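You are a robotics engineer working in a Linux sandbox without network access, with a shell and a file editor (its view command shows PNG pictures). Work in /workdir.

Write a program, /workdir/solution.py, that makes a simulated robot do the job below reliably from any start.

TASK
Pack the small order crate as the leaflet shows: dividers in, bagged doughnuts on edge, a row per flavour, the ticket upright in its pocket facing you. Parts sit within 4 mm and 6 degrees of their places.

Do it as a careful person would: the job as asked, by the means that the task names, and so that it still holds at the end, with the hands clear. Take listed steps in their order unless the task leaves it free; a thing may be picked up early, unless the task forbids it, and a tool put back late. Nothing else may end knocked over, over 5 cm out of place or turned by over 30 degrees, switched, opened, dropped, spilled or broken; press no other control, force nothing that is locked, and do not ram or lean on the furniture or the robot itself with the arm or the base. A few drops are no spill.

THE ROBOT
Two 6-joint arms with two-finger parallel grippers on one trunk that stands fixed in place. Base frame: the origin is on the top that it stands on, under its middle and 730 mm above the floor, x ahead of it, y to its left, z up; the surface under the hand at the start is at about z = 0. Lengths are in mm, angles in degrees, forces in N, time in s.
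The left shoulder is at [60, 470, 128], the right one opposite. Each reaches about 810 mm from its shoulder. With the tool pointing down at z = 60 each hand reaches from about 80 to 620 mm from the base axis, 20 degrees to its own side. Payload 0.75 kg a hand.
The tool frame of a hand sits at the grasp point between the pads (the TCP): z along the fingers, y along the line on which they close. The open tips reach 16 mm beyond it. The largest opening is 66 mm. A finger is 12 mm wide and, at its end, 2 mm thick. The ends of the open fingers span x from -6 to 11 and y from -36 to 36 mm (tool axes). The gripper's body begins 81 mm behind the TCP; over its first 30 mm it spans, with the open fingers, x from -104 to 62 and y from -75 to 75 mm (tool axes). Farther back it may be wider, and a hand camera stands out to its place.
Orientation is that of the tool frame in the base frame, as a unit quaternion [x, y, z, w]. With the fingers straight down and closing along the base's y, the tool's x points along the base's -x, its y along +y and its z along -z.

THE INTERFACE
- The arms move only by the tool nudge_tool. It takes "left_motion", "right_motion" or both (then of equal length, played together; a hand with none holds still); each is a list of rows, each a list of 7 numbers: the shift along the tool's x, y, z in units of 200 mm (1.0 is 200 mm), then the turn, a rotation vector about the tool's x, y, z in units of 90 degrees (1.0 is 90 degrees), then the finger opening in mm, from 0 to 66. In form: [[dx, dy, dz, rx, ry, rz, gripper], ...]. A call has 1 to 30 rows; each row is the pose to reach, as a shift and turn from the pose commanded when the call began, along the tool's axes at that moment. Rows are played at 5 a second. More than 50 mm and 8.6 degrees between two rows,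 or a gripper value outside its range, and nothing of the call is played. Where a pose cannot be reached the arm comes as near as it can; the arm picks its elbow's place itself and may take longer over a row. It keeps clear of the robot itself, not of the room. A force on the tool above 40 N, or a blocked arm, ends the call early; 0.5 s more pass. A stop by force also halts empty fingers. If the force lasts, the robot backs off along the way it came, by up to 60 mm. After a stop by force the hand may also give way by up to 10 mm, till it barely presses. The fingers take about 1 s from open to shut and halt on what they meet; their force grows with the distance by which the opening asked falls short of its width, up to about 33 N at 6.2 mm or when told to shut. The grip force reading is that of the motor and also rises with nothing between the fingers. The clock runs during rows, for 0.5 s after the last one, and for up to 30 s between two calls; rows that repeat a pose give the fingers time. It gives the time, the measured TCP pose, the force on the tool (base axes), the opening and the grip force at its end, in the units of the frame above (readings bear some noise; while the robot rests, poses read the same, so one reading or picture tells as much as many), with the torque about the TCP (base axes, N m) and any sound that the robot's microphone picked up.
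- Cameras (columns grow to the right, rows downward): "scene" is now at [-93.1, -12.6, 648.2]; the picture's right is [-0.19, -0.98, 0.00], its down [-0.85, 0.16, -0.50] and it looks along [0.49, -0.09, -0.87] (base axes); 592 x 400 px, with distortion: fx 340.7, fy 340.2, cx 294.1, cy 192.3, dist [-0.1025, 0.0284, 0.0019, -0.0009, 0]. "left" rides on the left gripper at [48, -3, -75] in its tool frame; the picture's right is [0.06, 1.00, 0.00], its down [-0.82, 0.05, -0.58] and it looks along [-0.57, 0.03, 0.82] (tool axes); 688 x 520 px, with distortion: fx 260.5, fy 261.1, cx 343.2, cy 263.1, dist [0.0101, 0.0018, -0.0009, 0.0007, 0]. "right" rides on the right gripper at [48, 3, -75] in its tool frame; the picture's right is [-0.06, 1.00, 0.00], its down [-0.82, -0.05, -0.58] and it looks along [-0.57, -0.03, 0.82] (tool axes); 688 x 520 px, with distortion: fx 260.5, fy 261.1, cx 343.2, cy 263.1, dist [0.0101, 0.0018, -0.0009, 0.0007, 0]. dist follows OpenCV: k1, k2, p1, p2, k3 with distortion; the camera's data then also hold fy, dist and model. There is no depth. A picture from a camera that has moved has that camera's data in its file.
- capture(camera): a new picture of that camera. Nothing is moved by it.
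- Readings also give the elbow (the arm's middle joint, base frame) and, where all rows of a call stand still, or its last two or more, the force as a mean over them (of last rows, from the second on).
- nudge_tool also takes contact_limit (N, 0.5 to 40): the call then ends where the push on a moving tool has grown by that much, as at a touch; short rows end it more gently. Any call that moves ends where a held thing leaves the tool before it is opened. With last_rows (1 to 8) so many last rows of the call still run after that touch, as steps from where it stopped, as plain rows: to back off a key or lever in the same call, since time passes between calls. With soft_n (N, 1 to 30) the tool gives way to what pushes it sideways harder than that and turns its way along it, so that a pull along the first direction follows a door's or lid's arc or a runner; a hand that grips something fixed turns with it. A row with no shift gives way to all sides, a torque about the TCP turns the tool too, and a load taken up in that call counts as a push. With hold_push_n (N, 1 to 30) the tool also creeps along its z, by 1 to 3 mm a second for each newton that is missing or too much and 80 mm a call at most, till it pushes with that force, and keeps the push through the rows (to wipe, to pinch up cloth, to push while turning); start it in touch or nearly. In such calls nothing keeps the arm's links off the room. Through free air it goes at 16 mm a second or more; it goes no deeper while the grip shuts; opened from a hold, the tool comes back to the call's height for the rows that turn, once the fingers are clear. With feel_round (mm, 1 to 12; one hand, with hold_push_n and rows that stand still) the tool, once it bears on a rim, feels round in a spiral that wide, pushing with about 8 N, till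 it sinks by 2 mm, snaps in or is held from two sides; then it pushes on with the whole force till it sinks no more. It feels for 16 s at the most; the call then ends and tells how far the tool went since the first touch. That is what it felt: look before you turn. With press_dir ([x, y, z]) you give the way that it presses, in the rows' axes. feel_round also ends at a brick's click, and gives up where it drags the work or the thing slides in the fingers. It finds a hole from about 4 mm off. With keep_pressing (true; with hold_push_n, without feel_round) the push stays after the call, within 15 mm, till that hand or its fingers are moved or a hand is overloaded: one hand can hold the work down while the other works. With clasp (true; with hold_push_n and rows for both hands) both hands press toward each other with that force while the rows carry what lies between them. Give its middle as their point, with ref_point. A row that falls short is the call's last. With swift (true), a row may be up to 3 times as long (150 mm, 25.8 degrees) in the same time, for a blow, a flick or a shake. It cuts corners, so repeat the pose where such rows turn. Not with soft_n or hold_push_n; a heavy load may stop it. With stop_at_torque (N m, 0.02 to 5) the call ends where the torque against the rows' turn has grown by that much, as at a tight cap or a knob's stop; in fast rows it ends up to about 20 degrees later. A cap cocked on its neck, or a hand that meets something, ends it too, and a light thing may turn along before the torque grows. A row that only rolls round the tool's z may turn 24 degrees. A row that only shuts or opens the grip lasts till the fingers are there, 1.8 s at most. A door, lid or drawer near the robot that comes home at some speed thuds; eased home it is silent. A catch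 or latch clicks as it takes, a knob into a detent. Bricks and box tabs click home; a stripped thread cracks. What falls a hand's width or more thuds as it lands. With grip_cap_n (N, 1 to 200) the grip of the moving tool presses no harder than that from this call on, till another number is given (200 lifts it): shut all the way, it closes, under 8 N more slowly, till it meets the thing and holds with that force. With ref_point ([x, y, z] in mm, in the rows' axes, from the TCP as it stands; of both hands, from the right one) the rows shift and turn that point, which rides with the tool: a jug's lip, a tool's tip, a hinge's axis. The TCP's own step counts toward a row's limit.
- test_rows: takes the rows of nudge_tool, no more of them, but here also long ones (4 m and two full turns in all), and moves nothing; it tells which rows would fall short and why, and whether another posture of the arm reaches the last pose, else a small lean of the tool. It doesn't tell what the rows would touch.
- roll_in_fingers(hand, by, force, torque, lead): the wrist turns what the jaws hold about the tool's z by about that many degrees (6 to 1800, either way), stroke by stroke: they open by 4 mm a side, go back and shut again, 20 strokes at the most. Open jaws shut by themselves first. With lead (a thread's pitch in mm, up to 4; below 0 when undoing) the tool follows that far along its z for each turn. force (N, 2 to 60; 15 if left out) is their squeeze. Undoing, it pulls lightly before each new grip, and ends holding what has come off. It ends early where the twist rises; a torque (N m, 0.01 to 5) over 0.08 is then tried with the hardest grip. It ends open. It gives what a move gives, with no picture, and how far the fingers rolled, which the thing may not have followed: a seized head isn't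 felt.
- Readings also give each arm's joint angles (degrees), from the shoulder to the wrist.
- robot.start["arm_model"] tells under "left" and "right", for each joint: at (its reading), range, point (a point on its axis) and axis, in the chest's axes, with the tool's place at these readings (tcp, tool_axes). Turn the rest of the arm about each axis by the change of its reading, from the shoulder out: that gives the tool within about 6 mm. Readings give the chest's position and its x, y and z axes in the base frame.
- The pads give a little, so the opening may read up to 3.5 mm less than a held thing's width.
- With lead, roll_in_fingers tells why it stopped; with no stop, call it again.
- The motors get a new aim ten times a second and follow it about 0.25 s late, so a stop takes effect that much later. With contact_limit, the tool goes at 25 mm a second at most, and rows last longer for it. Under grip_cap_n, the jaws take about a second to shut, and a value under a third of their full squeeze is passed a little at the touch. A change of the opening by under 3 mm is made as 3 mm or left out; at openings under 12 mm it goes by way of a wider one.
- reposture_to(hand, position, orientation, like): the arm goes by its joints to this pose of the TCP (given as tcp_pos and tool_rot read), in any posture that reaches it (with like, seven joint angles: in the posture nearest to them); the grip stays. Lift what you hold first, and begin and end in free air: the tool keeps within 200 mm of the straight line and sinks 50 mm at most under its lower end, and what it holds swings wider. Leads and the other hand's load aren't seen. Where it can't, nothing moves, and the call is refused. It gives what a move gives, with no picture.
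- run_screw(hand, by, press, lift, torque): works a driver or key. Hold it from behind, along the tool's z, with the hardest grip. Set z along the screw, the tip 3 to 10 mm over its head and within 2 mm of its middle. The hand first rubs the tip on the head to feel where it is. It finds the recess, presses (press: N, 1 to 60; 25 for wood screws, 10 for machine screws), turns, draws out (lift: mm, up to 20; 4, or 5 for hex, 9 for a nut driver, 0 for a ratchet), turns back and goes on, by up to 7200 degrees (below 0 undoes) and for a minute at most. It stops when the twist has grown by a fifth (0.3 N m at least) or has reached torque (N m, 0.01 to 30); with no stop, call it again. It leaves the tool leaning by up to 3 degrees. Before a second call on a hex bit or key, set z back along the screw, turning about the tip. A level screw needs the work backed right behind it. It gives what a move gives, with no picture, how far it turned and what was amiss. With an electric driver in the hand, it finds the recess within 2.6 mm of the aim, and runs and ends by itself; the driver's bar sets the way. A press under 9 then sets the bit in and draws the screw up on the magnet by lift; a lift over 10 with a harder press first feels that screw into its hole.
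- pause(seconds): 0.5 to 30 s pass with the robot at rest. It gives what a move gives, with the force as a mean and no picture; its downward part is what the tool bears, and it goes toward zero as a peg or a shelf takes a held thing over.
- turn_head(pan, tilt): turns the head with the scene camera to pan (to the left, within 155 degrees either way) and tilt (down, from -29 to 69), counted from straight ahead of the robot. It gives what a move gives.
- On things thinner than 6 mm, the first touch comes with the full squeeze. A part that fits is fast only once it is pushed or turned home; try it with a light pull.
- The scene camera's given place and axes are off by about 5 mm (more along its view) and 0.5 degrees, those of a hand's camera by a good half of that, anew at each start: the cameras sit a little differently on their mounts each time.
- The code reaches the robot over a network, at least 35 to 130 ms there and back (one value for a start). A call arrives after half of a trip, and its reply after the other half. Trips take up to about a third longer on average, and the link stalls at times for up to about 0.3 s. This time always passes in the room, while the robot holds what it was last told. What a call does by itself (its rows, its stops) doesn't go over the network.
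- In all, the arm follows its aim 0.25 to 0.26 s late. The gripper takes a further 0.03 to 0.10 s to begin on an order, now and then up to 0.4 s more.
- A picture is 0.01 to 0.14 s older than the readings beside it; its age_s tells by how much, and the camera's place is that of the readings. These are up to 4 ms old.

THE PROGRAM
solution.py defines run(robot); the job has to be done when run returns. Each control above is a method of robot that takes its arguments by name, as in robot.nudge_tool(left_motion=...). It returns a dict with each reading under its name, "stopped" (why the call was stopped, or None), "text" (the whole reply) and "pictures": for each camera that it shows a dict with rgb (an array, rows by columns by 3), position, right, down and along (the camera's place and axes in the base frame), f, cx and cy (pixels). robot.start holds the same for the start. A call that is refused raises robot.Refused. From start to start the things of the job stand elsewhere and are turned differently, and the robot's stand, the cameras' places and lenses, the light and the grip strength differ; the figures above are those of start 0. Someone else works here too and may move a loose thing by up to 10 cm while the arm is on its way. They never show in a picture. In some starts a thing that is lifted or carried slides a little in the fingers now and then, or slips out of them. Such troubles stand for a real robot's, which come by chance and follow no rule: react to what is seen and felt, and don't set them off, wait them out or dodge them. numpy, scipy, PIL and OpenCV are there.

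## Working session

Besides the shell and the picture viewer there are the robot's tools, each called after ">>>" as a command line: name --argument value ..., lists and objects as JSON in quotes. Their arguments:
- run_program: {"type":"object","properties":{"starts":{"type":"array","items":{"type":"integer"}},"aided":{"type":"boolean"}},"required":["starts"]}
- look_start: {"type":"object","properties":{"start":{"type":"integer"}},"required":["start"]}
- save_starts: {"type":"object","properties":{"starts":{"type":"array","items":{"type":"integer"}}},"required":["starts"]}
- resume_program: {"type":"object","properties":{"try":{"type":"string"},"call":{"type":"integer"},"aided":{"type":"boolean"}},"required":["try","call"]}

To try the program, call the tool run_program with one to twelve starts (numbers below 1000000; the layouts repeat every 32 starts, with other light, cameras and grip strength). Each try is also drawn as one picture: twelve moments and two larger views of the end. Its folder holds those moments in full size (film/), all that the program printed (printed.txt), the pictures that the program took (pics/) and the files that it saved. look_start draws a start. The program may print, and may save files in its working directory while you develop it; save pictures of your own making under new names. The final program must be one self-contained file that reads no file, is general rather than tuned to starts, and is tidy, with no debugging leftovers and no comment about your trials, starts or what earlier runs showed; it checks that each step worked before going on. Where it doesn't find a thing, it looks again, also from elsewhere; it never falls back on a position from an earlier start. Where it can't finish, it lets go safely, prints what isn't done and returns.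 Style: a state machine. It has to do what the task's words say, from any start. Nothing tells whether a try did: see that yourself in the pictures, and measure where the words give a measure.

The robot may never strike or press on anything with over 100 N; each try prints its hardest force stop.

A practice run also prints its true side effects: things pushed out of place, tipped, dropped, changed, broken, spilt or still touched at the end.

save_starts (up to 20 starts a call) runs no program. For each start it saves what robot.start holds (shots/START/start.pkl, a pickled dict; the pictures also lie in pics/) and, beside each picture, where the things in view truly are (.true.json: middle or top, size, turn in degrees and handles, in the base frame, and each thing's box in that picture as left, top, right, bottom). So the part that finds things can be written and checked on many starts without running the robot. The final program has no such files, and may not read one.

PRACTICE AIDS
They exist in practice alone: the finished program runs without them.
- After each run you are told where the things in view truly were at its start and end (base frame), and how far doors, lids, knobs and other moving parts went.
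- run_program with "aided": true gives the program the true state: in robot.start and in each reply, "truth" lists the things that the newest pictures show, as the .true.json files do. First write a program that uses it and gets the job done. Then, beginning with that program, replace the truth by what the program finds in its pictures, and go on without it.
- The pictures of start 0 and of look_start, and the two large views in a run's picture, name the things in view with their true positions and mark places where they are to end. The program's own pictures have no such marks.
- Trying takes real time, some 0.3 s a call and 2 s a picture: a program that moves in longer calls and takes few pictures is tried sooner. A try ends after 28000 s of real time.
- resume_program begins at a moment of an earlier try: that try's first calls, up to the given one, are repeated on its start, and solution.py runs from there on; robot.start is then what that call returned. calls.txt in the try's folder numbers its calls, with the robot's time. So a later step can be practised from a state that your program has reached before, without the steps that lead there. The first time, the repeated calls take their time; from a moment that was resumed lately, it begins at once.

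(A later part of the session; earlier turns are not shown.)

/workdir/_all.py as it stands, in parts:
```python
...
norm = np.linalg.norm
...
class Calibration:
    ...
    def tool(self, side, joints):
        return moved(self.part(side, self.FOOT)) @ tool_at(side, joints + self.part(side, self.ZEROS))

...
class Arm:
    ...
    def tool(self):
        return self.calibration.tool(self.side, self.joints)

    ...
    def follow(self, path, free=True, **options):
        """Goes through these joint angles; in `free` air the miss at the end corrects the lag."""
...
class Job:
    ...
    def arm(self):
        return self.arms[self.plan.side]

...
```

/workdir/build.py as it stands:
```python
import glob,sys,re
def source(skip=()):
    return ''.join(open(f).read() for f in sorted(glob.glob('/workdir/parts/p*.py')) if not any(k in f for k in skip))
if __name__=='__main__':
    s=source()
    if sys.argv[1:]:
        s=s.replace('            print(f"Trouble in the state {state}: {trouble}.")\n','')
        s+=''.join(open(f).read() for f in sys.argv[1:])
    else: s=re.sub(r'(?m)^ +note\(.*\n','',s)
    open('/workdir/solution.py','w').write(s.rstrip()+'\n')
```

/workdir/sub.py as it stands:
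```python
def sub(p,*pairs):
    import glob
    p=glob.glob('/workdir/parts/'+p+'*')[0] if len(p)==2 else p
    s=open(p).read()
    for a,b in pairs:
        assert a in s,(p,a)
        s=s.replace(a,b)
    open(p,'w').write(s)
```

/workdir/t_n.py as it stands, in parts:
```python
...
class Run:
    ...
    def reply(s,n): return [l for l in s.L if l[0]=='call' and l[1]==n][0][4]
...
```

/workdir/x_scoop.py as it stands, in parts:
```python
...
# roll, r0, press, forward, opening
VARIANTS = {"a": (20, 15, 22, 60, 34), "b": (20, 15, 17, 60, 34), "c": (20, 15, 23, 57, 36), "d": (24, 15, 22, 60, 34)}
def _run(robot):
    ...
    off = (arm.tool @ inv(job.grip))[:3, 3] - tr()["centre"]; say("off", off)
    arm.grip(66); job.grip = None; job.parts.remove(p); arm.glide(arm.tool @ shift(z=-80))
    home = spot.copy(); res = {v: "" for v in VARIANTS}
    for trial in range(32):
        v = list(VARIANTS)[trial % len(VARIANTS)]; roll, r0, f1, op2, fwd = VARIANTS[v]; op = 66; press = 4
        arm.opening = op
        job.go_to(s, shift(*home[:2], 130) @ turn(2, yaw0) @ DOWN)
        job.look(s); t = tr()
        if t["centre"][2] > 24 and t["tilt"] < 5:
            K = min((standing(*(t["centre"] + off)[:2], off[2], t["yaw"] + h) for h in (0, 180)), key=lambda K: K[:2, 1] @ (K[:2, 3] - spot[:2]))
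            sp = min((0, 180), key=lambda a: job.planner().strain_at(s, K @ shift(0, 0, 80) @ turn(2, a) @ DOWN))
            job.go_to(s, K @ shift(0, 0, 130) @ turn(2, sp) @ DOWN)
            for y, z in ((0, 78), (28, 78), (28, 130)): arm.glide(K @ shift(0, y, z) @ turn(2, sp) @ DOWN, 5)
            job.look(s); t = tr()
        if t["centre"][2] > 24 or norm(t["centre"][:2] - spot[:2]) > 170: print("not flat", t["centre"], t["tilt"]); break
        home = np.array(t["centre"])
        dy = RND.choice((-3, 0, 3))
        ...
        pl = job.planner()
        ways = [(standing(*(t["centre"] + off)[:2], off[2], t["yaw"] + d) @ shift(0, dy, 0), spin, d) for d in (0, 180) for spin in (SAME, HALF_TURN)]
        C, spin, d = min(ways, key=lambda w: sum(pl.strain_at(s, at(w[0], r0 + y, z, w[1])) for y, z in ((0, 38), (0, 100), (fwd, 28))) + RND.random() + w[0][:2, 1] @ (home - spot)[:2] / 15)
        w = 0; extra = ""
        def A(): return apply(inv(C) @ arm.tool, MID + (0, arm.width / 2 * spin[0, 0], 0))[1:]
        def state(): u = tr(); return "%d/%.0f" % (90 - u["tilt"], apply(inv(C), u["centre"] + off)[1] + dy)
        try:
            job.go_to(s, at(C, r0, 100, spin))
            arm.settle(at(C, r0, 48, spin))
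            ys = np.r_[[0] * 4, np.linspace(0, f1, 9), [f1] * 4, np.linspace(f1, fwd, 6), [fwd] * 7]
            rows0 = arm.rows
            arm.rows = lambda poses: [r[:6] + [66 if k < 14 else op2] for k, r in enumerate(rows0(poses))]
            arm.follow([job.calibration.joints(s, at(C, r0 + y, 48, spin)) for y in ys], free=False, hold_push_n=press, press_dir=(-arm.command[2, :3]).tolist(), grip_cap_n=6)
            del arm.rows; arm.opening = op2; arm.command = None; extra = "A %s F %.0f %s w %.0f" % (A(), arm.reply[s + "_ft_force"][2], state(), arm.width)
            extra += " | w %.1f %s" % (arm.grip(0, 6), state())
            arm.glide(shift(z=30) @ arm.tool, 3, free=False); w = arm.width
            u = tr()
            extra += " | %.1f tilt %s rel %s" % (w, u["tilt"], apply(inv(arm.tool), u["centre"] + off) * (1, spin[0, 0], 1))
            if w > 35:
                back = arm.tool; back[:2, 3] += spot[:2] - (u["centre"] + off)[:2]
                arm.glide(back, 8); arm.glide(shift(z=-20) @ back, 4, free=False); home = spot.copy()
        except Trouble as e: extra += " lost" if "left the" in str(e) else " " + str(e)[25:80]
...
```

>>> run_program --starts '[8,2]' --aided true

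```text
start 8: the program ran to its end; ended at 1069 s after 431 calls; force stops 0; side effects: none; picture: runs/037_start8/film.png
truly, at the start (base frame, mm): small order crate middle [300.0, -71.0, 37.0], turned -85.0 degrees; sealed strawberry doughnut middle [453.0, -75.0, 36.0], turned 91.0 degrees; sealed strawberry doughnut middle [474.0, 364.0, 36.0], turned 104.0 degrees; sealed strawberry doughnut middle [78.0, -221.0, 36.0], turned 141.0 degrees; sealed chocolate doughnut middle [131.0, 74.0, 36.0], turned -54.0 degrees; sealed chocolate doughnut middle [275.0, 418.0, 36.0], turned 45.0 degrees; sealed chocolate doughnut middle [189.0, -374.0, 36.0], turned 149.0 degrees; sealed pineapple doughnut middle [486.0, 201.0, 36.0], turned -61.0 degrees; sealed pineapple doughnut middle [271.0, -275.0, 40.0], turned -90.0 degrees; sealed pineapple doughnut middle [328.0, -359.0, 40.0], turned -90.0 degrees; crate divider middle [372.0, -461.0, 46.0], turned -76.0 degrees; crate divider middle [382.0, -500.0, 46.0], turned -76.0 degrees; order ticket middle [262.0, 319.0, 39.0], turned -88.0 degrees; piston middle [448.0, 500.0, 62.0], turned -90.0 degrees; return spring middle [378.0, 500.0, 15.0], turned -90.0 degrees; plunger knob middle [316.0, 500.0, 15.0], turned -90.0 degrees
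truly, at the end (base frame, mm): small order crate middle [303.0, -69.0, 37.0], turned -85.0 degrees; sealed strawberry doughnut middle [453.0, -75.0, 36.0], turned 91.0 degrees; sealed strawberry doughnut middle [474.0, 364.0, 36.0], turned 104.0 degrees; sealed strawberry doughnut middle [118.0, -100.0, 21.0], turned -77.0 degrees; sealed chocolate doughnut middle [131.0, 74.0, 36.0], turned -54.0 degrees; sealed chocolate doughnut middle [275.0, 418.0, 36.0], turned 45.0 degrees; sealed chocolate doughnut middle [189.0, -374.0, 36.0], turned 149.0 degrees; sealed pineapple doughnut middle [486.0, 201.0, 36.0], turned -61.0 degrees; sealed pineapple doughnut middle [271.0, -275.0, 40.0], turned -90.0 degrees; sealed pineapple doughnut middle [328.0, -359.0, 40.0], turned -90.0 degrees; crate divider middle [372.0, -461.0, 46.0], turned -76.0 degrees; crate divider middle [382.0, -500.0, 46.0], turned -76.0 degrees; order ticket middle [262.0, 319.0, 39.0], turned -88.0 degrees; sealed blueberry doughnut middle [328.0, 135.0, 40.0], turned -90.0 degrees; ribbed steel tray middle [328.0, -317.0, 8.0], turned -90.0 degrees; ribbed steel tray middle [328.0, 177.0, 8.0], turned -90.0 degrees
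{'a': '-----+++', 'b': '+-++++-+', 'c': '--------', 'd': '+--+-+-+'}
cpu 43

start 2: the program ran to its end; ended at 222 s after 85 calls; force stops 0; side effects: none; picture: runs/037_start2/film.png
truly, at the start (base frame, mm): small order crate middle [332.0, -70.0, 37.0], turned -90.0 degrees; sealed strawberry doughnut middle [271.0, 135.0, 40.0], turned -90.0 degrees; sealed strawberry doughnut middle [449.0, 333.0, 36.0], turned -73.0 degrees; sealed strawberry doughnut middle [158.0, -27.0, 36.0], turned 91.0 degrees; sealed chocolate doughnut middle [217.0, 349.0, 36.0], turned -54.0 degrees; sealed chocolate doughnut middle [143.0, 179.0, 36.0], turned -136.0 degrees; sealed chocolate doughnut middle [195.0, -384.0, 36.0], turned -150.0 degrees; sealed pineapple doughnut middle [563.0, 194.0, 36.0], turned 13.0 degrees; sealed pineapple doughnut middle [139.0, -264.0, 36.0], turned 44.0 degrees; sealed pineapple doughnut middle [466.0, -257.0, 36.0], turned -78.0 degrees; crate divider middle [302.0, -476.0, 46.0], turned -91.0 degrees; crate divider middle [301.0, -516.0, 46.0], turned -91.0 degrees; order ticket middle [302.0, 357.0, 39.0], turned -79.0 degrees; sealed blueberry doughnut middle [328.0, 135.0, 40.0], turned -90.0 degrees; sealed blueberry doughnut middle [385.0, -359.0, 40.0], turned -90.0 degrees; ribbed steel tray middle [328.0, 177.0, 8.0], turned -90.0 degrees
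truly, at the end (base frame, mm): 
ok(s); t = tr()
                     ~~^^
  File "solution.py", line 2075, in tr
    def tr(): return min([t for t in robot.truth if name in t["name"]], key=lambda t: norm(np.array(t["centre"][:2]) - arm.tool[:2, 3]))
                     ~~~^^^^^^^^^^^^^^^^^^^^^^^^^^^^^^^^^^^^^^^^^^^^^^^^^^^^^^^^^^^^^^^^^^^^^^^^^^^^^^^^^^^^^^^^^^^^^^^^^^^^^^^^^^^^^^^^
ValueError: min() iterable argument is empty

cpu 36
```

```bash
cd /workdir && for d in runs/037*; do echo $d; grep '^T \|^off' $d/notes.txt | sort -s -k2,4 | cut -c1-120; done
```

```text
runs/037_start2
off [-1.2 -3.2  1.9]
T a dy -3 -- A [47.2 28.6] F 2 -30/13 w 60 | w 56.4 -35/12 lost
T b dy  0 OK A [46.7 22.9] F 3 33/11 w 59 | w 52.4 43/10 | 52.2 tilt 47 rel [10.1 -1.4 -5.4]
T c dy -3 OK A [47.8 20.6] F 3 -36/10 w 56 | w 39.6 -63/9 | 39.6 tilt 153 rel [ 21.5   1.8 -12.9]
runs/037_start8
off [-1.6  0.7 -0.3]
T a dy  0 --  lost
T a dy  3 -- A [46.7 39.3] F 5 1/25 w 66 | w 65.5 1/25 lost
T a dy  3 -- A [49.2 39.8] F 7 2/28 w 64 | w 64.4 2/28 lost
T a dy -3 --  lost
T a dy -3 --  lost
T a dy -3 OK A [47.6 27.9] F 4 -30/10 w 60 | w 57.0 -34/10 | 57.0 tilt 124 rel [ 8.4 -2.8  1.9]
T a dy -3 OK A [45.5 27.6] F 3 31/10 w 60 | w 57.0 35/9 | 56.7 tilt 54 rel [ 9.7 -0.2  2.3]
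T a dy -3 OK A [47.3 28.5] F 4 -32/10 w 58 | w 56.7 -34/10 | 56.3 tilt 125 rel [13.3 -2.1  3.1]
T b dy  0 OK A [47.5 23.7] F 2 -31/11 w 59 | w 56.0 -35/11 | 55.6 tilt 126 rel [14.  -3.2 -3.1]
T b dy  0 --  lost
T b dy  0 OK A [47.7 30.4] F 3 31/15 w 60 | w 57.0 34/15 | 57.0 tilt 56 rel [11.7 -1.   4.8]
T b dy  0 OK A [48.  29.9] F 3 30/16 w 60 | w 57.0 34/15 | 57.0 tilt 56 rel [10.6 -0.5  4.4]
T b dy  0 OK A [46.7 31.3] F 4 -30/15 w 60 | w 57.0 -34/14 | 57.0 tilt 124 rel [ 5.7 -1.6  5.9]
T b dy  0 OK A [45.5 26.7] F 3 32/12 w 60 | w 56.3 36/12 | 56.3 tilt 54 rel [ 6.7 -0.5  1.8]
T b dy  3 -- A [47.5 38.4] F 6 1/26 w 66 | w 65.8 1/26 lost
T b dy -3 OK A [47.1 32.4] F 3 -30/13 w 60 | w 57.4 -34/12 | 57.4 tilt 124 rel [10.8 -1.8  7.5]
T c dy  0 --  lost
T c dy  3 -- A [49.1 39.6] F 8 -1/27 w 65 | w 64.4 -1/27 lost
T c dy  3 -- A [48.5 39.6] F 4 0/27 w 65 | w 64.8 1/27 lost
T c dy  3 --  lost
T c dy -3 -- A [47.2 39. ] F 7 0/19 w 66 | w 65.5 0/20 lost
T c dy -3 --  lost
T c dy -3 -- A [51.5 40. ] F 5 1/24 w 64 | w 64.0 2/26 lost
T c dy -3 --  lost
T d dy  0 --  lost
T d dy  3 -- A [48.3 40.5] F 7 -1/28 w 65 | w 64.8 -1/28 lost
T d dy  3 -- A [47.7 39.9] F 6 0/26 w 66 | w 65.5 0/26 lost
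T d dy -3 OK A [44.7 32.8] F 2 -27/10 w 60 | w 57.0 -30/9 | 57.0 tilt 120 rel [ 5.4 -1.7  6.2]
T d dy -3 -- A [46.9 42.2] F 4 1/25 w 60 | w 53.9 3/27 | 16.4 tilt 90 rel [ 6.1  0.2 61.2]
T d dy -3 OK A [47.3 26.5] F 12 28/10 w 59 | w 56.3 31/9 | 56.3 tilt 59 rel [12.3 -1.7  0.1]
T d dy -3 OK A [46.  25.9] F 12 -28/7 w 59 | w 56.3 -31/7 | 56.0 tilt 122 rel [ 2.9 -2.8 -0.5]
T d dy -3 OK A [47.6 32.4] F 1 28/12 w 60 | w 57.0 30/12 | 57.0 tilt 60 rel [ 9.7 -0.1  7.4]
```

```bash
cd /workdir && python - <<'E'
from sub import sub
sub('x_scoop.py',('''VARIANTS = {"a": (20, 15, 22, 60, 34), "b": (20, 15, 17, 60, 34), "c": (20, 15, 23, 57, 36), "d": (24, 15, 22, 60, 34)}''',
'''VARIANTS = {"a": (20, 15, 15, 62, 30), "b": (20, 13, 16, 60, 32), "c": (20, 12, 16, 62, 32), "d": (17, 14, 15, 62, 31)}'''),
('''ys = np.r_[[0] * 4, np.linspace(0, f1, 9), [f1] * 4, np.linspace(f1, fwd, 6), [fwd] * 7]''','''ys = np.r_[[0] * 6, np.linspace(0, f1, 9), [f1] * 1, np.linspace(f1, fwd, 8), [fwd] * 6]'''),
('66 if k < 14','66 if k < 15'),('r0, 48, spin','r0, 47, spin'),('r0 + y, 48, spin','r0 + y, 47, spin'),
('''            arm.follow([job''','''            with suppress(Stopped): arm.follow([job'''),
('''extra = "A %s''','''extra = "*" * bool(arm.reply["stopped"]) + "A %s'''),
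('def tr(): return min([t for t in robot.truth if name in t["name"]], key=lambda t: norm(np.array(t["centre"][:2]) - arm.tool[:2, 3]))',
 'def tr(): return min([t for t in robot.truth if name in t["name"]], key=lambda t: norm(np.array(t["centre"][:2]) - arm.tool[:2, 3]), default=dict(centre=[0, 0, 99], tilt=50))'),
('if t["centre"][2] > 24 and t["tilt"] < 5:','if t["centre"][2] > 24 and abs(t["tilt"] - 90) > 85:'))
E
python build.py x_dev.py x_scoop.py
```

```text
(no output)
```

>>> run_program --starts '[8,15]' --aided true

```text
start 8: the program ran to its end; ended at 1137 s after 456 calls; force stops 0; side effects: none; picture: runs/038_start8/film.png
truly, at the start (base frame, mm): small order crate middle [300.0, -71.0, 37.0], turned -85.0 degrees; sealed strawberry doughnut middle [453.0, -75.0, 36.0], turned 91.0 degrees; sealed strawberry doughnut middle [474.0, 364.0, 36.0], turned 104.0 degrees; sealed strawberry doughnut middle [78.0, -221.0, 36.0], turned 141.0 degrees; sealed chocolate doughnut middle [131.0, 74.0, 36.0], turned -54.0 degrees; sealed chocolate doughnut middle [275.0, 418.0, 36.0], turned 45.0 degrees; sealed chocolate doughnut middle [189.0, -374.0, 36.0], turned 149.0 degrees; sealed pineapple doughnut middle [486.0, 201.0, 36.0], turned -61.0 degrees; sealed pineapple doughnut middle [271.0, -275.0, 40.0], turned -90.0 degrees; sealed pineapple doughnut middle [328.0, -359.0, 40.0], turned -90.0 degrees; crate divider middle [372.0, -461.0, 46.0], turned -76.0 degrees; crate divider middle [382.0, -500.0, 46.0], turned -76.0 degrees; order ticket middle [262.0, 319.0, 39.0], turned -88.0 degrees; piston middle [448.0, 500.0, 62.0], turned -90.0 degrees; return spring middle [378.0, 500.0, 15.0], turned -90.0 degrees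; plunger knob middle [316.0, 500.0, 15.0], turned -90.0 degrees
truly, at the end (base frame, mm): small order crate middle [316.0, -69.0, 37.0], turned -85.0 degrees; sealed strawberry doughnut middle [453.0, -75.0, 36.0], turned 91.0 degrees; sealed strawberry doughnut middle [474.0, 364.0, 36.0], turned 104.0 degrees; sealed strawberry doughnut middle [76.0, -108.0, 21.0], turned -80.0 degrees; sealed chocolate doughnut middle [131.0, 74.0, 36.0], turned -54.0 degrees; sealed chocolate doughnut middle [275.0, 418.0, 36.0], turned 45.0 degrees; sealed chocolate doughnut middle [189.0, -374.0, 36.0], turned 149.0 degrees; sealed pineapple doughnut middle [486.0, 201.0, 36.0], turned -61.0 degrees; sealed pineapple doughnut middle [271.0, -275.0, 40.0], turned -90.0 degrees; sealed pineapple doughnut middle [328.0, -359.0, 40.0], turned -90.0 degrees; crate divider middle [372.0, -461.0, 46.0], turned -76.0 degrees; crate divider middle [382.0, -500.0, 46.0], turned -76.0 degrees; order ticket middle [262.0, 319.0, 39.0], turned -88.0 degrees; sealed blueberry doughnut middle [328.0, 135.0, 40.0], turned -90.0 degrees; ribbed steel tray middle [328.0, -317.0, 8.0], turned -90.0 degrees; nozzle nut middle [243.0, 505.0, 8.0], turned -90.0 degrees
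{'a': '++++--++', 'b': '++---++-', 'c': '-+----+-', 'd': '+--+--+-'}
cpu 42

start 15: the program ran to its end; ended at 264 s after 103 calls; force stops 0; side effects: none; picture: runs/038_start15/film.png
truly, at the start (base frame, mm): small order crate middle [332.0, -70.0, 37.0], turned -90.0 degrees; sealed strawberry doughnut middle [152.0, -96.0, 36.0], turned 151.0 degrees; sealed strawberry doughnut middle [420.0, 307.0, 36.0], turned 47.0 degrees; sealed strawberry doughnut middle [235.0, -266.0, 40.0], turned -95.0 degrees; sealed chocolate doughnut middle [157.0, 141.0, 36.0], turned 49.0 degrees; sealed chocolate doughnut middle [151.0, 347.0, 36.0], turned -92.0 degrees; sealed chocolate doughnut middle [400.0, -308.0, 36.0], turned -176.0 degrees; sealed pineapple doughnut middle [174.0, 248.0, 36.0], turned 94.0 degrees; sealed pineapple doughnut middle [168.0, -327.0, 40.0], turned 89.0 degrees; sealed pineapple doughnut middle [475.0, -97.0, 36.0], turned 90.0 degrees; crate divider middle [348.0, -447.0, 46.0], turned -99.0 degrees; crate divider middle [342.0, -487.0, 46.0], turned -99.0 degrees; order ticket middle [314.0, 365.0, 39.0], turned -80.0 degrees; sealed blueberry doughnut middle [328.0, 135.0, 40.0], turned -90.0 degrees; divider holder middle [345.0, -467.0, 13.0], turned -99.0 degrees; ribbed steel tray middle [328.0, 177.0, 8.0], turned -90.0 degrees
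truly, at the end (base frame, mm): small order crate middle [332.0, -70.0, 37.0], turned -90.0 degrees; sealed strawberry doughnut middle [544.0, -409.0, 36.0], turned 42.0 degrees; sealed strawberry doughnut middle [420.0, 307.0, 36.0], turned 47.0 degrees; sealed strawberry doughnut middle [235.0, -266.0, 40.0], turned -95.0 degrees; sealed chocolate doughnut middle [157.0, 141.0, 36.0], turned 49.0 degrees; sealed chocolate doughnut middle [400.0, -308.0, 36.0], turned -176.0 degrees; sealed pineapple doughnut middle [174.0, 248.0, 36.0], turned 94.0 degrees; sealed pineapple doughnut middle [168.0, -327.0, 40.0], turned 89.0 degrees; sealed pineapple doughnut middle [475.0, -97.0, 36.0], turned 90.0 degrees; crate divider middle [348.0, -447.0, 46.0], turned -99.0 degrees; crate divider middle [342.0, -487.0, 46.0], turned -99.0 degrees; order ticket middle [314.0, 365.0, 39.0], turned -80.0 degrees; divider holder middle [345.0, -467.0, 13.0], turned -99.0 degrees; sealed blueberry doughnut middle [284.0, -355.0, 40.0], turned -95.0 degrees; ticket holder middle [314.0, 365.0, 12.0], turned -80.0 degrees; leaflet middle [617.0, -70.0, 133.0], turned -90.0 degrees
not flat [544.0, -409.0, 36.0] 0
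{'a': '+', 'b': '+', 'c': '+', 'd': '+'}
cpu 34
```

```bash
cd /workdir && for d in runs/038*; do echo $d; grep '^T \|^off' $d/notes.txt | sort -s -k2,4 | cut -c1-110; done
```

```text
runs/038_start15
off [-2.1 -2.   1.1]
T a dy -3 OK A [42.6 27.4] F 2 28/6 w 62 | w 57.0 35/4 | 56.8 tilt 55 rel [ 6.7 -2.   1.7]
T b dy  3 OK A [42.2 20.2] F 6 32/8 w 59 | w 52.4 42/7 | 52.2 tilt 48 rel [11.2 -2.3 -8.2]
T c dy -3 OK A [42.8 26.5] F 2 -30/6 w 60 | w 56.4 -35/5 | 53.8 tilt 133 rel [ 9.1 -0.7  3.9]
T d dy  3 OK A [41.6 17.4] F 10 32/7 w 62 | w 40.1 66/4 | 40.1 tilt 23 rel [ 10.8  -2.4 -14.8]
runs/038_start8
off [-0.9  0.2 -0. ]
T a dy  0 OK A [42.4 31. ] F 1 28/10 w 62 | w 60.9 29/10 | 57.0 tilt 55 rel [ 5.5 -0.5 10. ]
T a dy  0 OK A [43.7 22.1] F 2 -31/8 w 60 | w 56.3 -34/8 | 53.2 tilt 133 rel [12.2 -1.   6.8]
T a dy  0 -- *A [40.1 39.3] F 1 -28/13 w 62 | w 56.3 -29/15 lost
T a dy  0 -- A [28.6 41. ] F 4 10/4 w 64 | w 60.5 12/4 | 23.4 tilt 90 rel [ 16.4 -17.5  53.1]
T a dy  3 OK A [43.  26.3] F 1 29/11 w 62 | w 56.3 36/10 | 56.3 tilt 53 rel [ 6.7 -1.1  6.7]
T a dy  3 OK A [42.8 22.2] F 12 -29/9 w 62 | w 56.3 -36/8 | 56.0 tilt 126 rel [ 5.2 -1.5 -4. ]
T a dy  3 OK A [42.7 26.5] F 1 29/11 w 62 | w 57.0 35/10 | 56.7 tilt 54 rel [10.  -2.   1.1]
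T a dy -3 OK A [43.7 25.5] F 2 -29/6 w 62 | w 56.7 -35/4 | 56.7 tilt 125 rel [11.8 -1.7 -1.2]
T b dy  0 -- A [41.9 21.8] F 10 0/-11 w 60 | w 0.0 0/-11 | 0.0 tilt 90 rel [ 82.9 -30.4  31.1]
T b dy  0 OK A [42.3 33.1] F 4 -30/12 w 60 | w 59.5 -30/12 | 57.0 tilt 125 rel [ 6.1 -0.2 11.5]
T b dy  0 -- A [43.  33.1] F 3 30/12 w 60 | w 58.8 32/12 lost
T b dy  3 OK A [42.1 29.3] F 3 31/12 w 60 | w 57.0 35/11 | 57.0 tilt 55 rel [11.6 -0.7  3.9]
T b dy  3 OK A [42.  28.7] F 1 33/12 w 59 | w 57.0 35/12 | 57.0 tilt 55 rel [ 8.1 -1.4  3.4]
T b dy  3 OK A [43.4 32. ] F 4 31/14 w 60 | w 57.0 34/13 | 57.0 tilt 56 rel [11.8 -1.5  6.7]
T b dy -3 -- A [44.3 39.6] F 3 -26/18 w 60 | w 59.1 -24/17 lost
T b dy -3 -- A [42.6 37.2] F 4 -29/14 w 60 | w 57.4 -30/13 lost
T c dy  0 -- A [39.  49.3] F 6 -16/16 w 63 | w 0.0 0/29 | 0.0 tilt 90 rel [17.8  6.1 70.2]
T c dy  0 -- A [42.9 34.9] F 1 -25/12 w 63 | w 62.3 -25/13 lost
T c dy  3 OK *A [42.7 28.8] F 1 31/10 w 62 | w 57.0 35/11 | 57.0 tilt 55 rel [ 9.6 -1.5  3.8]
T c dy  3 OK A [41.9 27.6] F 4 -30/12 w 60 | w 56.3 -35/11 | 56.3 tilt 125 rel [ 5.7 -1.5  1.5]
T c dy -3 -- A [40.1 39.5] F 5 0/13 w 64 | w 63.7 0/13 lost
T c dy -3 -- A [42.3 41.6] F 4 -3/29 w 63 | w 46.5 0/26 | 0.0 tilt 90 rel [11.9  0.6 62.4]
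T c dy -3 -- A [41.4 41.3] F 5 -1/30 w 63 | w 47.9 0/26 | 11.9 tilt 90 rel [ 3.   0.3 60.5]
T c dy -3 -- A [42.4 34.2] F 1 27/10 w 62 | w 61.2 28/9 lost
T d dy  0 OK A [43.  24.5] F 3 -30/8 w 62 | w 57.0 -37/7 | 56.3 tilt 128 rel [12.4 -2.1 -0.8]
T d dy  3 OK A [42.9 29.9] F 7 30/14 w 61 | w 59.8 34/13 | 57.0 tilt 52 rel [10.4 -0.4  7.9]
T d dy  3 -- A [41.6 34.1] F 1 30/13 w 62 | w 61.2 30/13 lost
T d dy  3 OK A [44.2 25.4] F 1 33/12 w 62 | w 56.7 38/10 | 56.7 tilt 51 rel [ 6.8 -2.1 -0.5]
T d dy  3 -- A [43.  28.9] F 9 30/13 w 61 | w 61.6 31/14 lost
T d dy -3 -- *A [44.1 34.1] F 8 29/12 w 62 | w 61.2 30/12 lost
T d dy -3 -- A [44.4 27.4] F 3 -30/8 w 62 | w 61.9 -30/8 lost
T d dy -3 -- A [44.7 36.3] F 3 -30/14 w 63 | w 60.5 -30/13 lost
```

```bash
cd /workdir && ls && wc -l parts/*.py && cat build.py sub.py
```

```text
__pycache__
_all.py
build.py
cal.pkl
campose.pkl
cfit.py
cfit2.py
cfit3.py
cfit4.py
dev.py
devlib.py
dn.pkl
fr.py
geo.py
kin.py
lay.py
mont.py
parts
parts_v1
pics
plotlay.py
poses0.pkl
poses1.pkl
poses2.pkl
rep.py
runs
shots
solution.py
start0
sub.py
t_51.py
t_acc.py
t_arm.py
t_cal.py
t_cal2.py
t_cal3.py
t_crate.py
t_div.py
t_dn0.py
t_dn1.py
t_dn2.py
t_dn3.py
t_dn4.py
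t_dn5.py
t_dv0.py
t_ekf.py
t_fing.py
t_fr.py
t_glob.py
t_gr.py
t_h2.py
t_held.py
t_log.py
t_n.py
t_o.py
t_pics.py
t_plan.py
t_probe.py
t_rep.py
t_right.py
t_room.py
t_sc.sh
t_scene.py
t_scene2.py
t_sco.py
t_seat.py
t_slide.py
t_tk.py
t_top.py
t_tr.py
t_tr2.py
t_wall.py
t_wide.py
t_wide2.py
topv.py
tri.py
world.pkl
x_arm.py
x_dev.py
x_drop.py
x_drop1.py
x_flat.py
x_flat_pinch.py
x_probe.py
x_scoop.py
zoom.py
  102 parts/p1_geometry.py
  109 parts/p2_kinematics.py
  248 parts/p3_vision.py
  163 parts/p4_shapes.py
  211 parts/p5_search.py
  379 parts/p6_plan.py
  161 parts/p7_arm.py
  606 parts/p8_job.py
 1979 total
import glob,sys,re
def source(skip=()):
    return ''.join(open(f).read() for f in sorted(glob.glob('/workdir/parts/p*.py')) if not any(k in f for k in skip))
if __name__=='__main__':
    s=source()
    if sys.argv[1:]:
        s=s.replace('            print(f"Trouble in the state {state}: {trouble}.")\n','')
        s+=''.join(open(f).read() for f in sys.argv[1:])
    else: s=re.sub(r'(?m)^ +note\(.*\n','',s)
    open('/workdir/solution.py','w').write(s.rstrip()+'\n')
def sub(p,*pairs):
    import glob
    p=glob.glob('/workdir/parts/'+p+'*')[0] if len(p)==2 else p
    s=open(p).read()
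    for a,b in pairs:
        assert a in s,(p,a)
        s=s.replace(a,b)
    open(p,'w').write(s)
```

```bash
cd /workdir && cat parts/p7_arm.py
```

```text
# ---------------------------------------------------------------------------- moving an arm

class Trouble(Exception):
    """A step did not go as it should."""


class Stopped(Trouble):
    """A move ended early."""


class Arm:
    """Moves one arm through joint angles, with commands that lead by what the soft joints lag."""
    ROW = np.array([200.0, 200, 200, 90, 90, 90])

    def __init__(self, robot, side, calibration):
        self.robot, self.side, self.calibration = robot, side, calibration
        self.reply, self.command, self.guessing = robot.start, None, False
        self.opening = float(np.clip(self.width, 0, 66))
        self.goal = self.joints
        self.heading = np.zeros(6, int)
        self.farthest = self.goal
        self.trim = np.zeros((3, 6))

    @property
    def joints(self):
        return joints_at(self.side, reading_of(self.reply, self.side))

    @property
    def tool(self):
        return self.calibration.tool(self.side, self.joints)

    @property
    def width(self):
        return self.reply[f"{self.side}_grip_width"]

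    def lag(self, joints, heading):
        """How far the joints come to rest from their command, by the way in which they last moved."""
        shoulder, *others = links(self.side, joints)
        radii = [(link[:2, 3] - shoulder[:2, 3]) @ (shoulder[1, 1], -shoulder[0, 1]) for link in others]
        lever = np.dot(radii, (0.5, 0.6, 0.4)) / 500
        up = np.array([-0.17, -0.8 + 0.95 * lever, -0.05, -0.22, -0.2, -0.27]) + self.trim[1]
        down = np.array([0.22, 0.65 + 1.6 * lever, 0.85, 0.22, 0.35, 0.27]) + self.trim[-1]
        return (up + down) / 2 + heading * (up - down) / 2

    def take_command(self):
        """Makes the commanded pose known, which it is not at first or after a stop; close to the robot it is guessed."""
        self.goal = self.farthest = self.joints
        self.heading[:] = 0
        self.command = tool_at(self.side, self.goal - self.lag(self.goal, 0))
        try:
            self.reply = self.robot.reposture_to(hand=self.side, position=self.command[:3, 3].tolist(),
                                                 orientation=Rotation.from_matrix(self.command[:3, :3]).as_quat().tolist(),
                                                 like=list(self.reply[f"{self.side}_joint angles"]))
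            self.guessing = False
        except self.robot.Refused:
            self.command, self.guessing = tool_at(self.side, self.goal), True

    def rows(self, poses):
        return [[*(between(self.command, pose) / self.ROW).tolist(), self.opening] for pose in poses]

    def send(self, poses, **options):
        """Plays commanded poses, in as many rows and calls as they need."""
        steps = []
        for start, end in zip([self.command] + poses, poses):
            change = between(start, end)
            count = int(max(norm(change[:3]) / 48, norm(change[3:]) / 8.3)) + 1
            steps += [start @ moved(change * (k + 1) / count) for k in range(count)]
        for first in range(0, len(steps), 30):
            batch = steps[first:first + 30]
            self.reply = self.robot.nudge_tool(**{f"{self.side}_motion": self.rows(batch)}, **options)
            self.command = batch[-1]
            reasons = [f"{key}: {value}" for key, value in self.reply.items() if value and (key == "stopped" or "reach" in key or "short" in key)]
            if reasons:
                self.command = None
                raise Stopped(f"the {self.side} arm was stopped ({'; '.join(reasons)})")

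    def follow(self, path, free=True, **options):
        """Goes through these joint angles; in `free` air the miss at the end corrects the lag."""
        if self.command is None:
            self.take_command()
        poses, runs = [], np.zeros(6)
        for joints in np.clip(path, JOINT_LOW, JOINT_HIGH):
            onward = (joints - self.farthest) * self.heading > 0
            turning = ~onward & (abs(joints - self.farthest) > 0.06)
            self.heading = np.where(turning, np.sign(joints - self.farthest), self.heading).astype(int)
            self.farthest = np.where(onward | turning, joints, self.farthest)
            runs = np.where(turning, 0, runs) + abs(joints - self.goal)
            self.goal = joints
            poses.append(tool_at(self.side, joints - self.lag(joints, self.heading * (runs > 0.06))))
        self.send(poses, **options)
        if free:
            self.trim[self.heading, np.arange(6)] += 0.3 * np.clip(self.joints - self.goal, -0.5, 0.5) * (runs > 0.5)

    def travel(self, postures, pace=1.0):
        """Goes through postures with a soft start and end."""
        if self.command is None or self.guessing:
            self.take_command()
        postures = np.array([self.goal, *postures])
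        lengths = np.r_[0, np.cumsum([np.linalg.norm((b - a) / [3.5, 4, 5, 8, 6, 7]) + 1e-6 for a, b in zip(postures, postures[1:])])]
        count = int(lengths[-1] / pace) + 5
        speeds = np.minimum(1, np.minimum(np.arange(1, count + 1) / 3, (np.arange(count, 0, -1) / 4) ** 2))
        marks = np.cumsum(speeds) / speeds.sum() * lengths[-1]
        self.follow(np.array([np.interp(marks, lengths, angles) for angles in postures.T]).T)

    def glide(self, tool, pace=6.0, **options):
        """Goes in a straight line, `pace` mm to the row."""
        if self.command is None:
            self.take_command()
        start = self.calibration.tool(self.side, self.goal)
        change = between(start, tool)
        count = int(max(norm(change[:3]), 4 * norm(change[3:])) / pace) + 1
        shares = np.r_[np.arange(1, count), count - 0.35, count] / count
        self.follow([self.calibration.joints(self.side, start @ moved(change * share)) for share in shares], **options)

    def settle(self, tool, rise=14.0):
        """Comes down onto a pose with every joint moving as it will in going on down."""
        goal = self.calibration.joints(self.side, tool)
        down = goal - self.calibration.joints(self.side, shift(z=rise) @ tool)
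        way = np.where(down < -0.05, -1, 1) * np.maximum(abs(down), 0.7)
        self.travel([goal - way], 0.5)
        self.follow([goal - way * share for share in (0.75, 0.5, 0.25, 0.08, 0)])

    def lower(self, tool, slack):
        """Goes down to a pose, pressing lightly if need be; tells whether it came within `slack` of it."""
        for press in (1, 5, 9):
            with suppress(Stopped):
                self.glide(shift(z=-press) @ tool, 4, free=False, contact_limit=12)
            if self.tool[2, 3] - tool[2, 3] < slack:
                return True
        return False

    def stroke(self, way, push):
        """Presses down on what is under the fingers and, keeping the push, goes this way along the table."""
        start = self.calibration.tool(self.side, self.goal)
        shares = np.r_[np.zeros(5), np.linspace(0, 1, 14), np.ones(11)]
        self.follow([self.calibration.joints(self.side, frame(way * share) @ start) for share in shares],
                    free=False, hold_push_n=push, press_dir=(-self.command[2, :3]).tolist())
        self.command = None

    def allows(self, tools):
        """Whether the robot itself would go through these poses."""
        commands = [tool_at(self.side, joints - self.lag(joints, 0)) for joints in (self.calibration.joints(self.side, tool) for tool in tools)]
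        reply = self.robot.test_rows(**{f"{self.side}_motion": self.rows(commands)})
        return not any("short" in key for key in reply)

    def rest(self):
        """Stops pushing on whatever the hand touches."""
        if self.command is None:
            self.take_command()
        self.goal = self.farthest = self.joints
        self.heading[:] = 0
        self.follow([self.goal], free=False)

    def grip(self, opening, force=200):
        if self.command is None:
            self.take_command()
        self.opening = float(opening)
        self.send([self.command] * 2, grip_cap_n=force)
        return self.width
```

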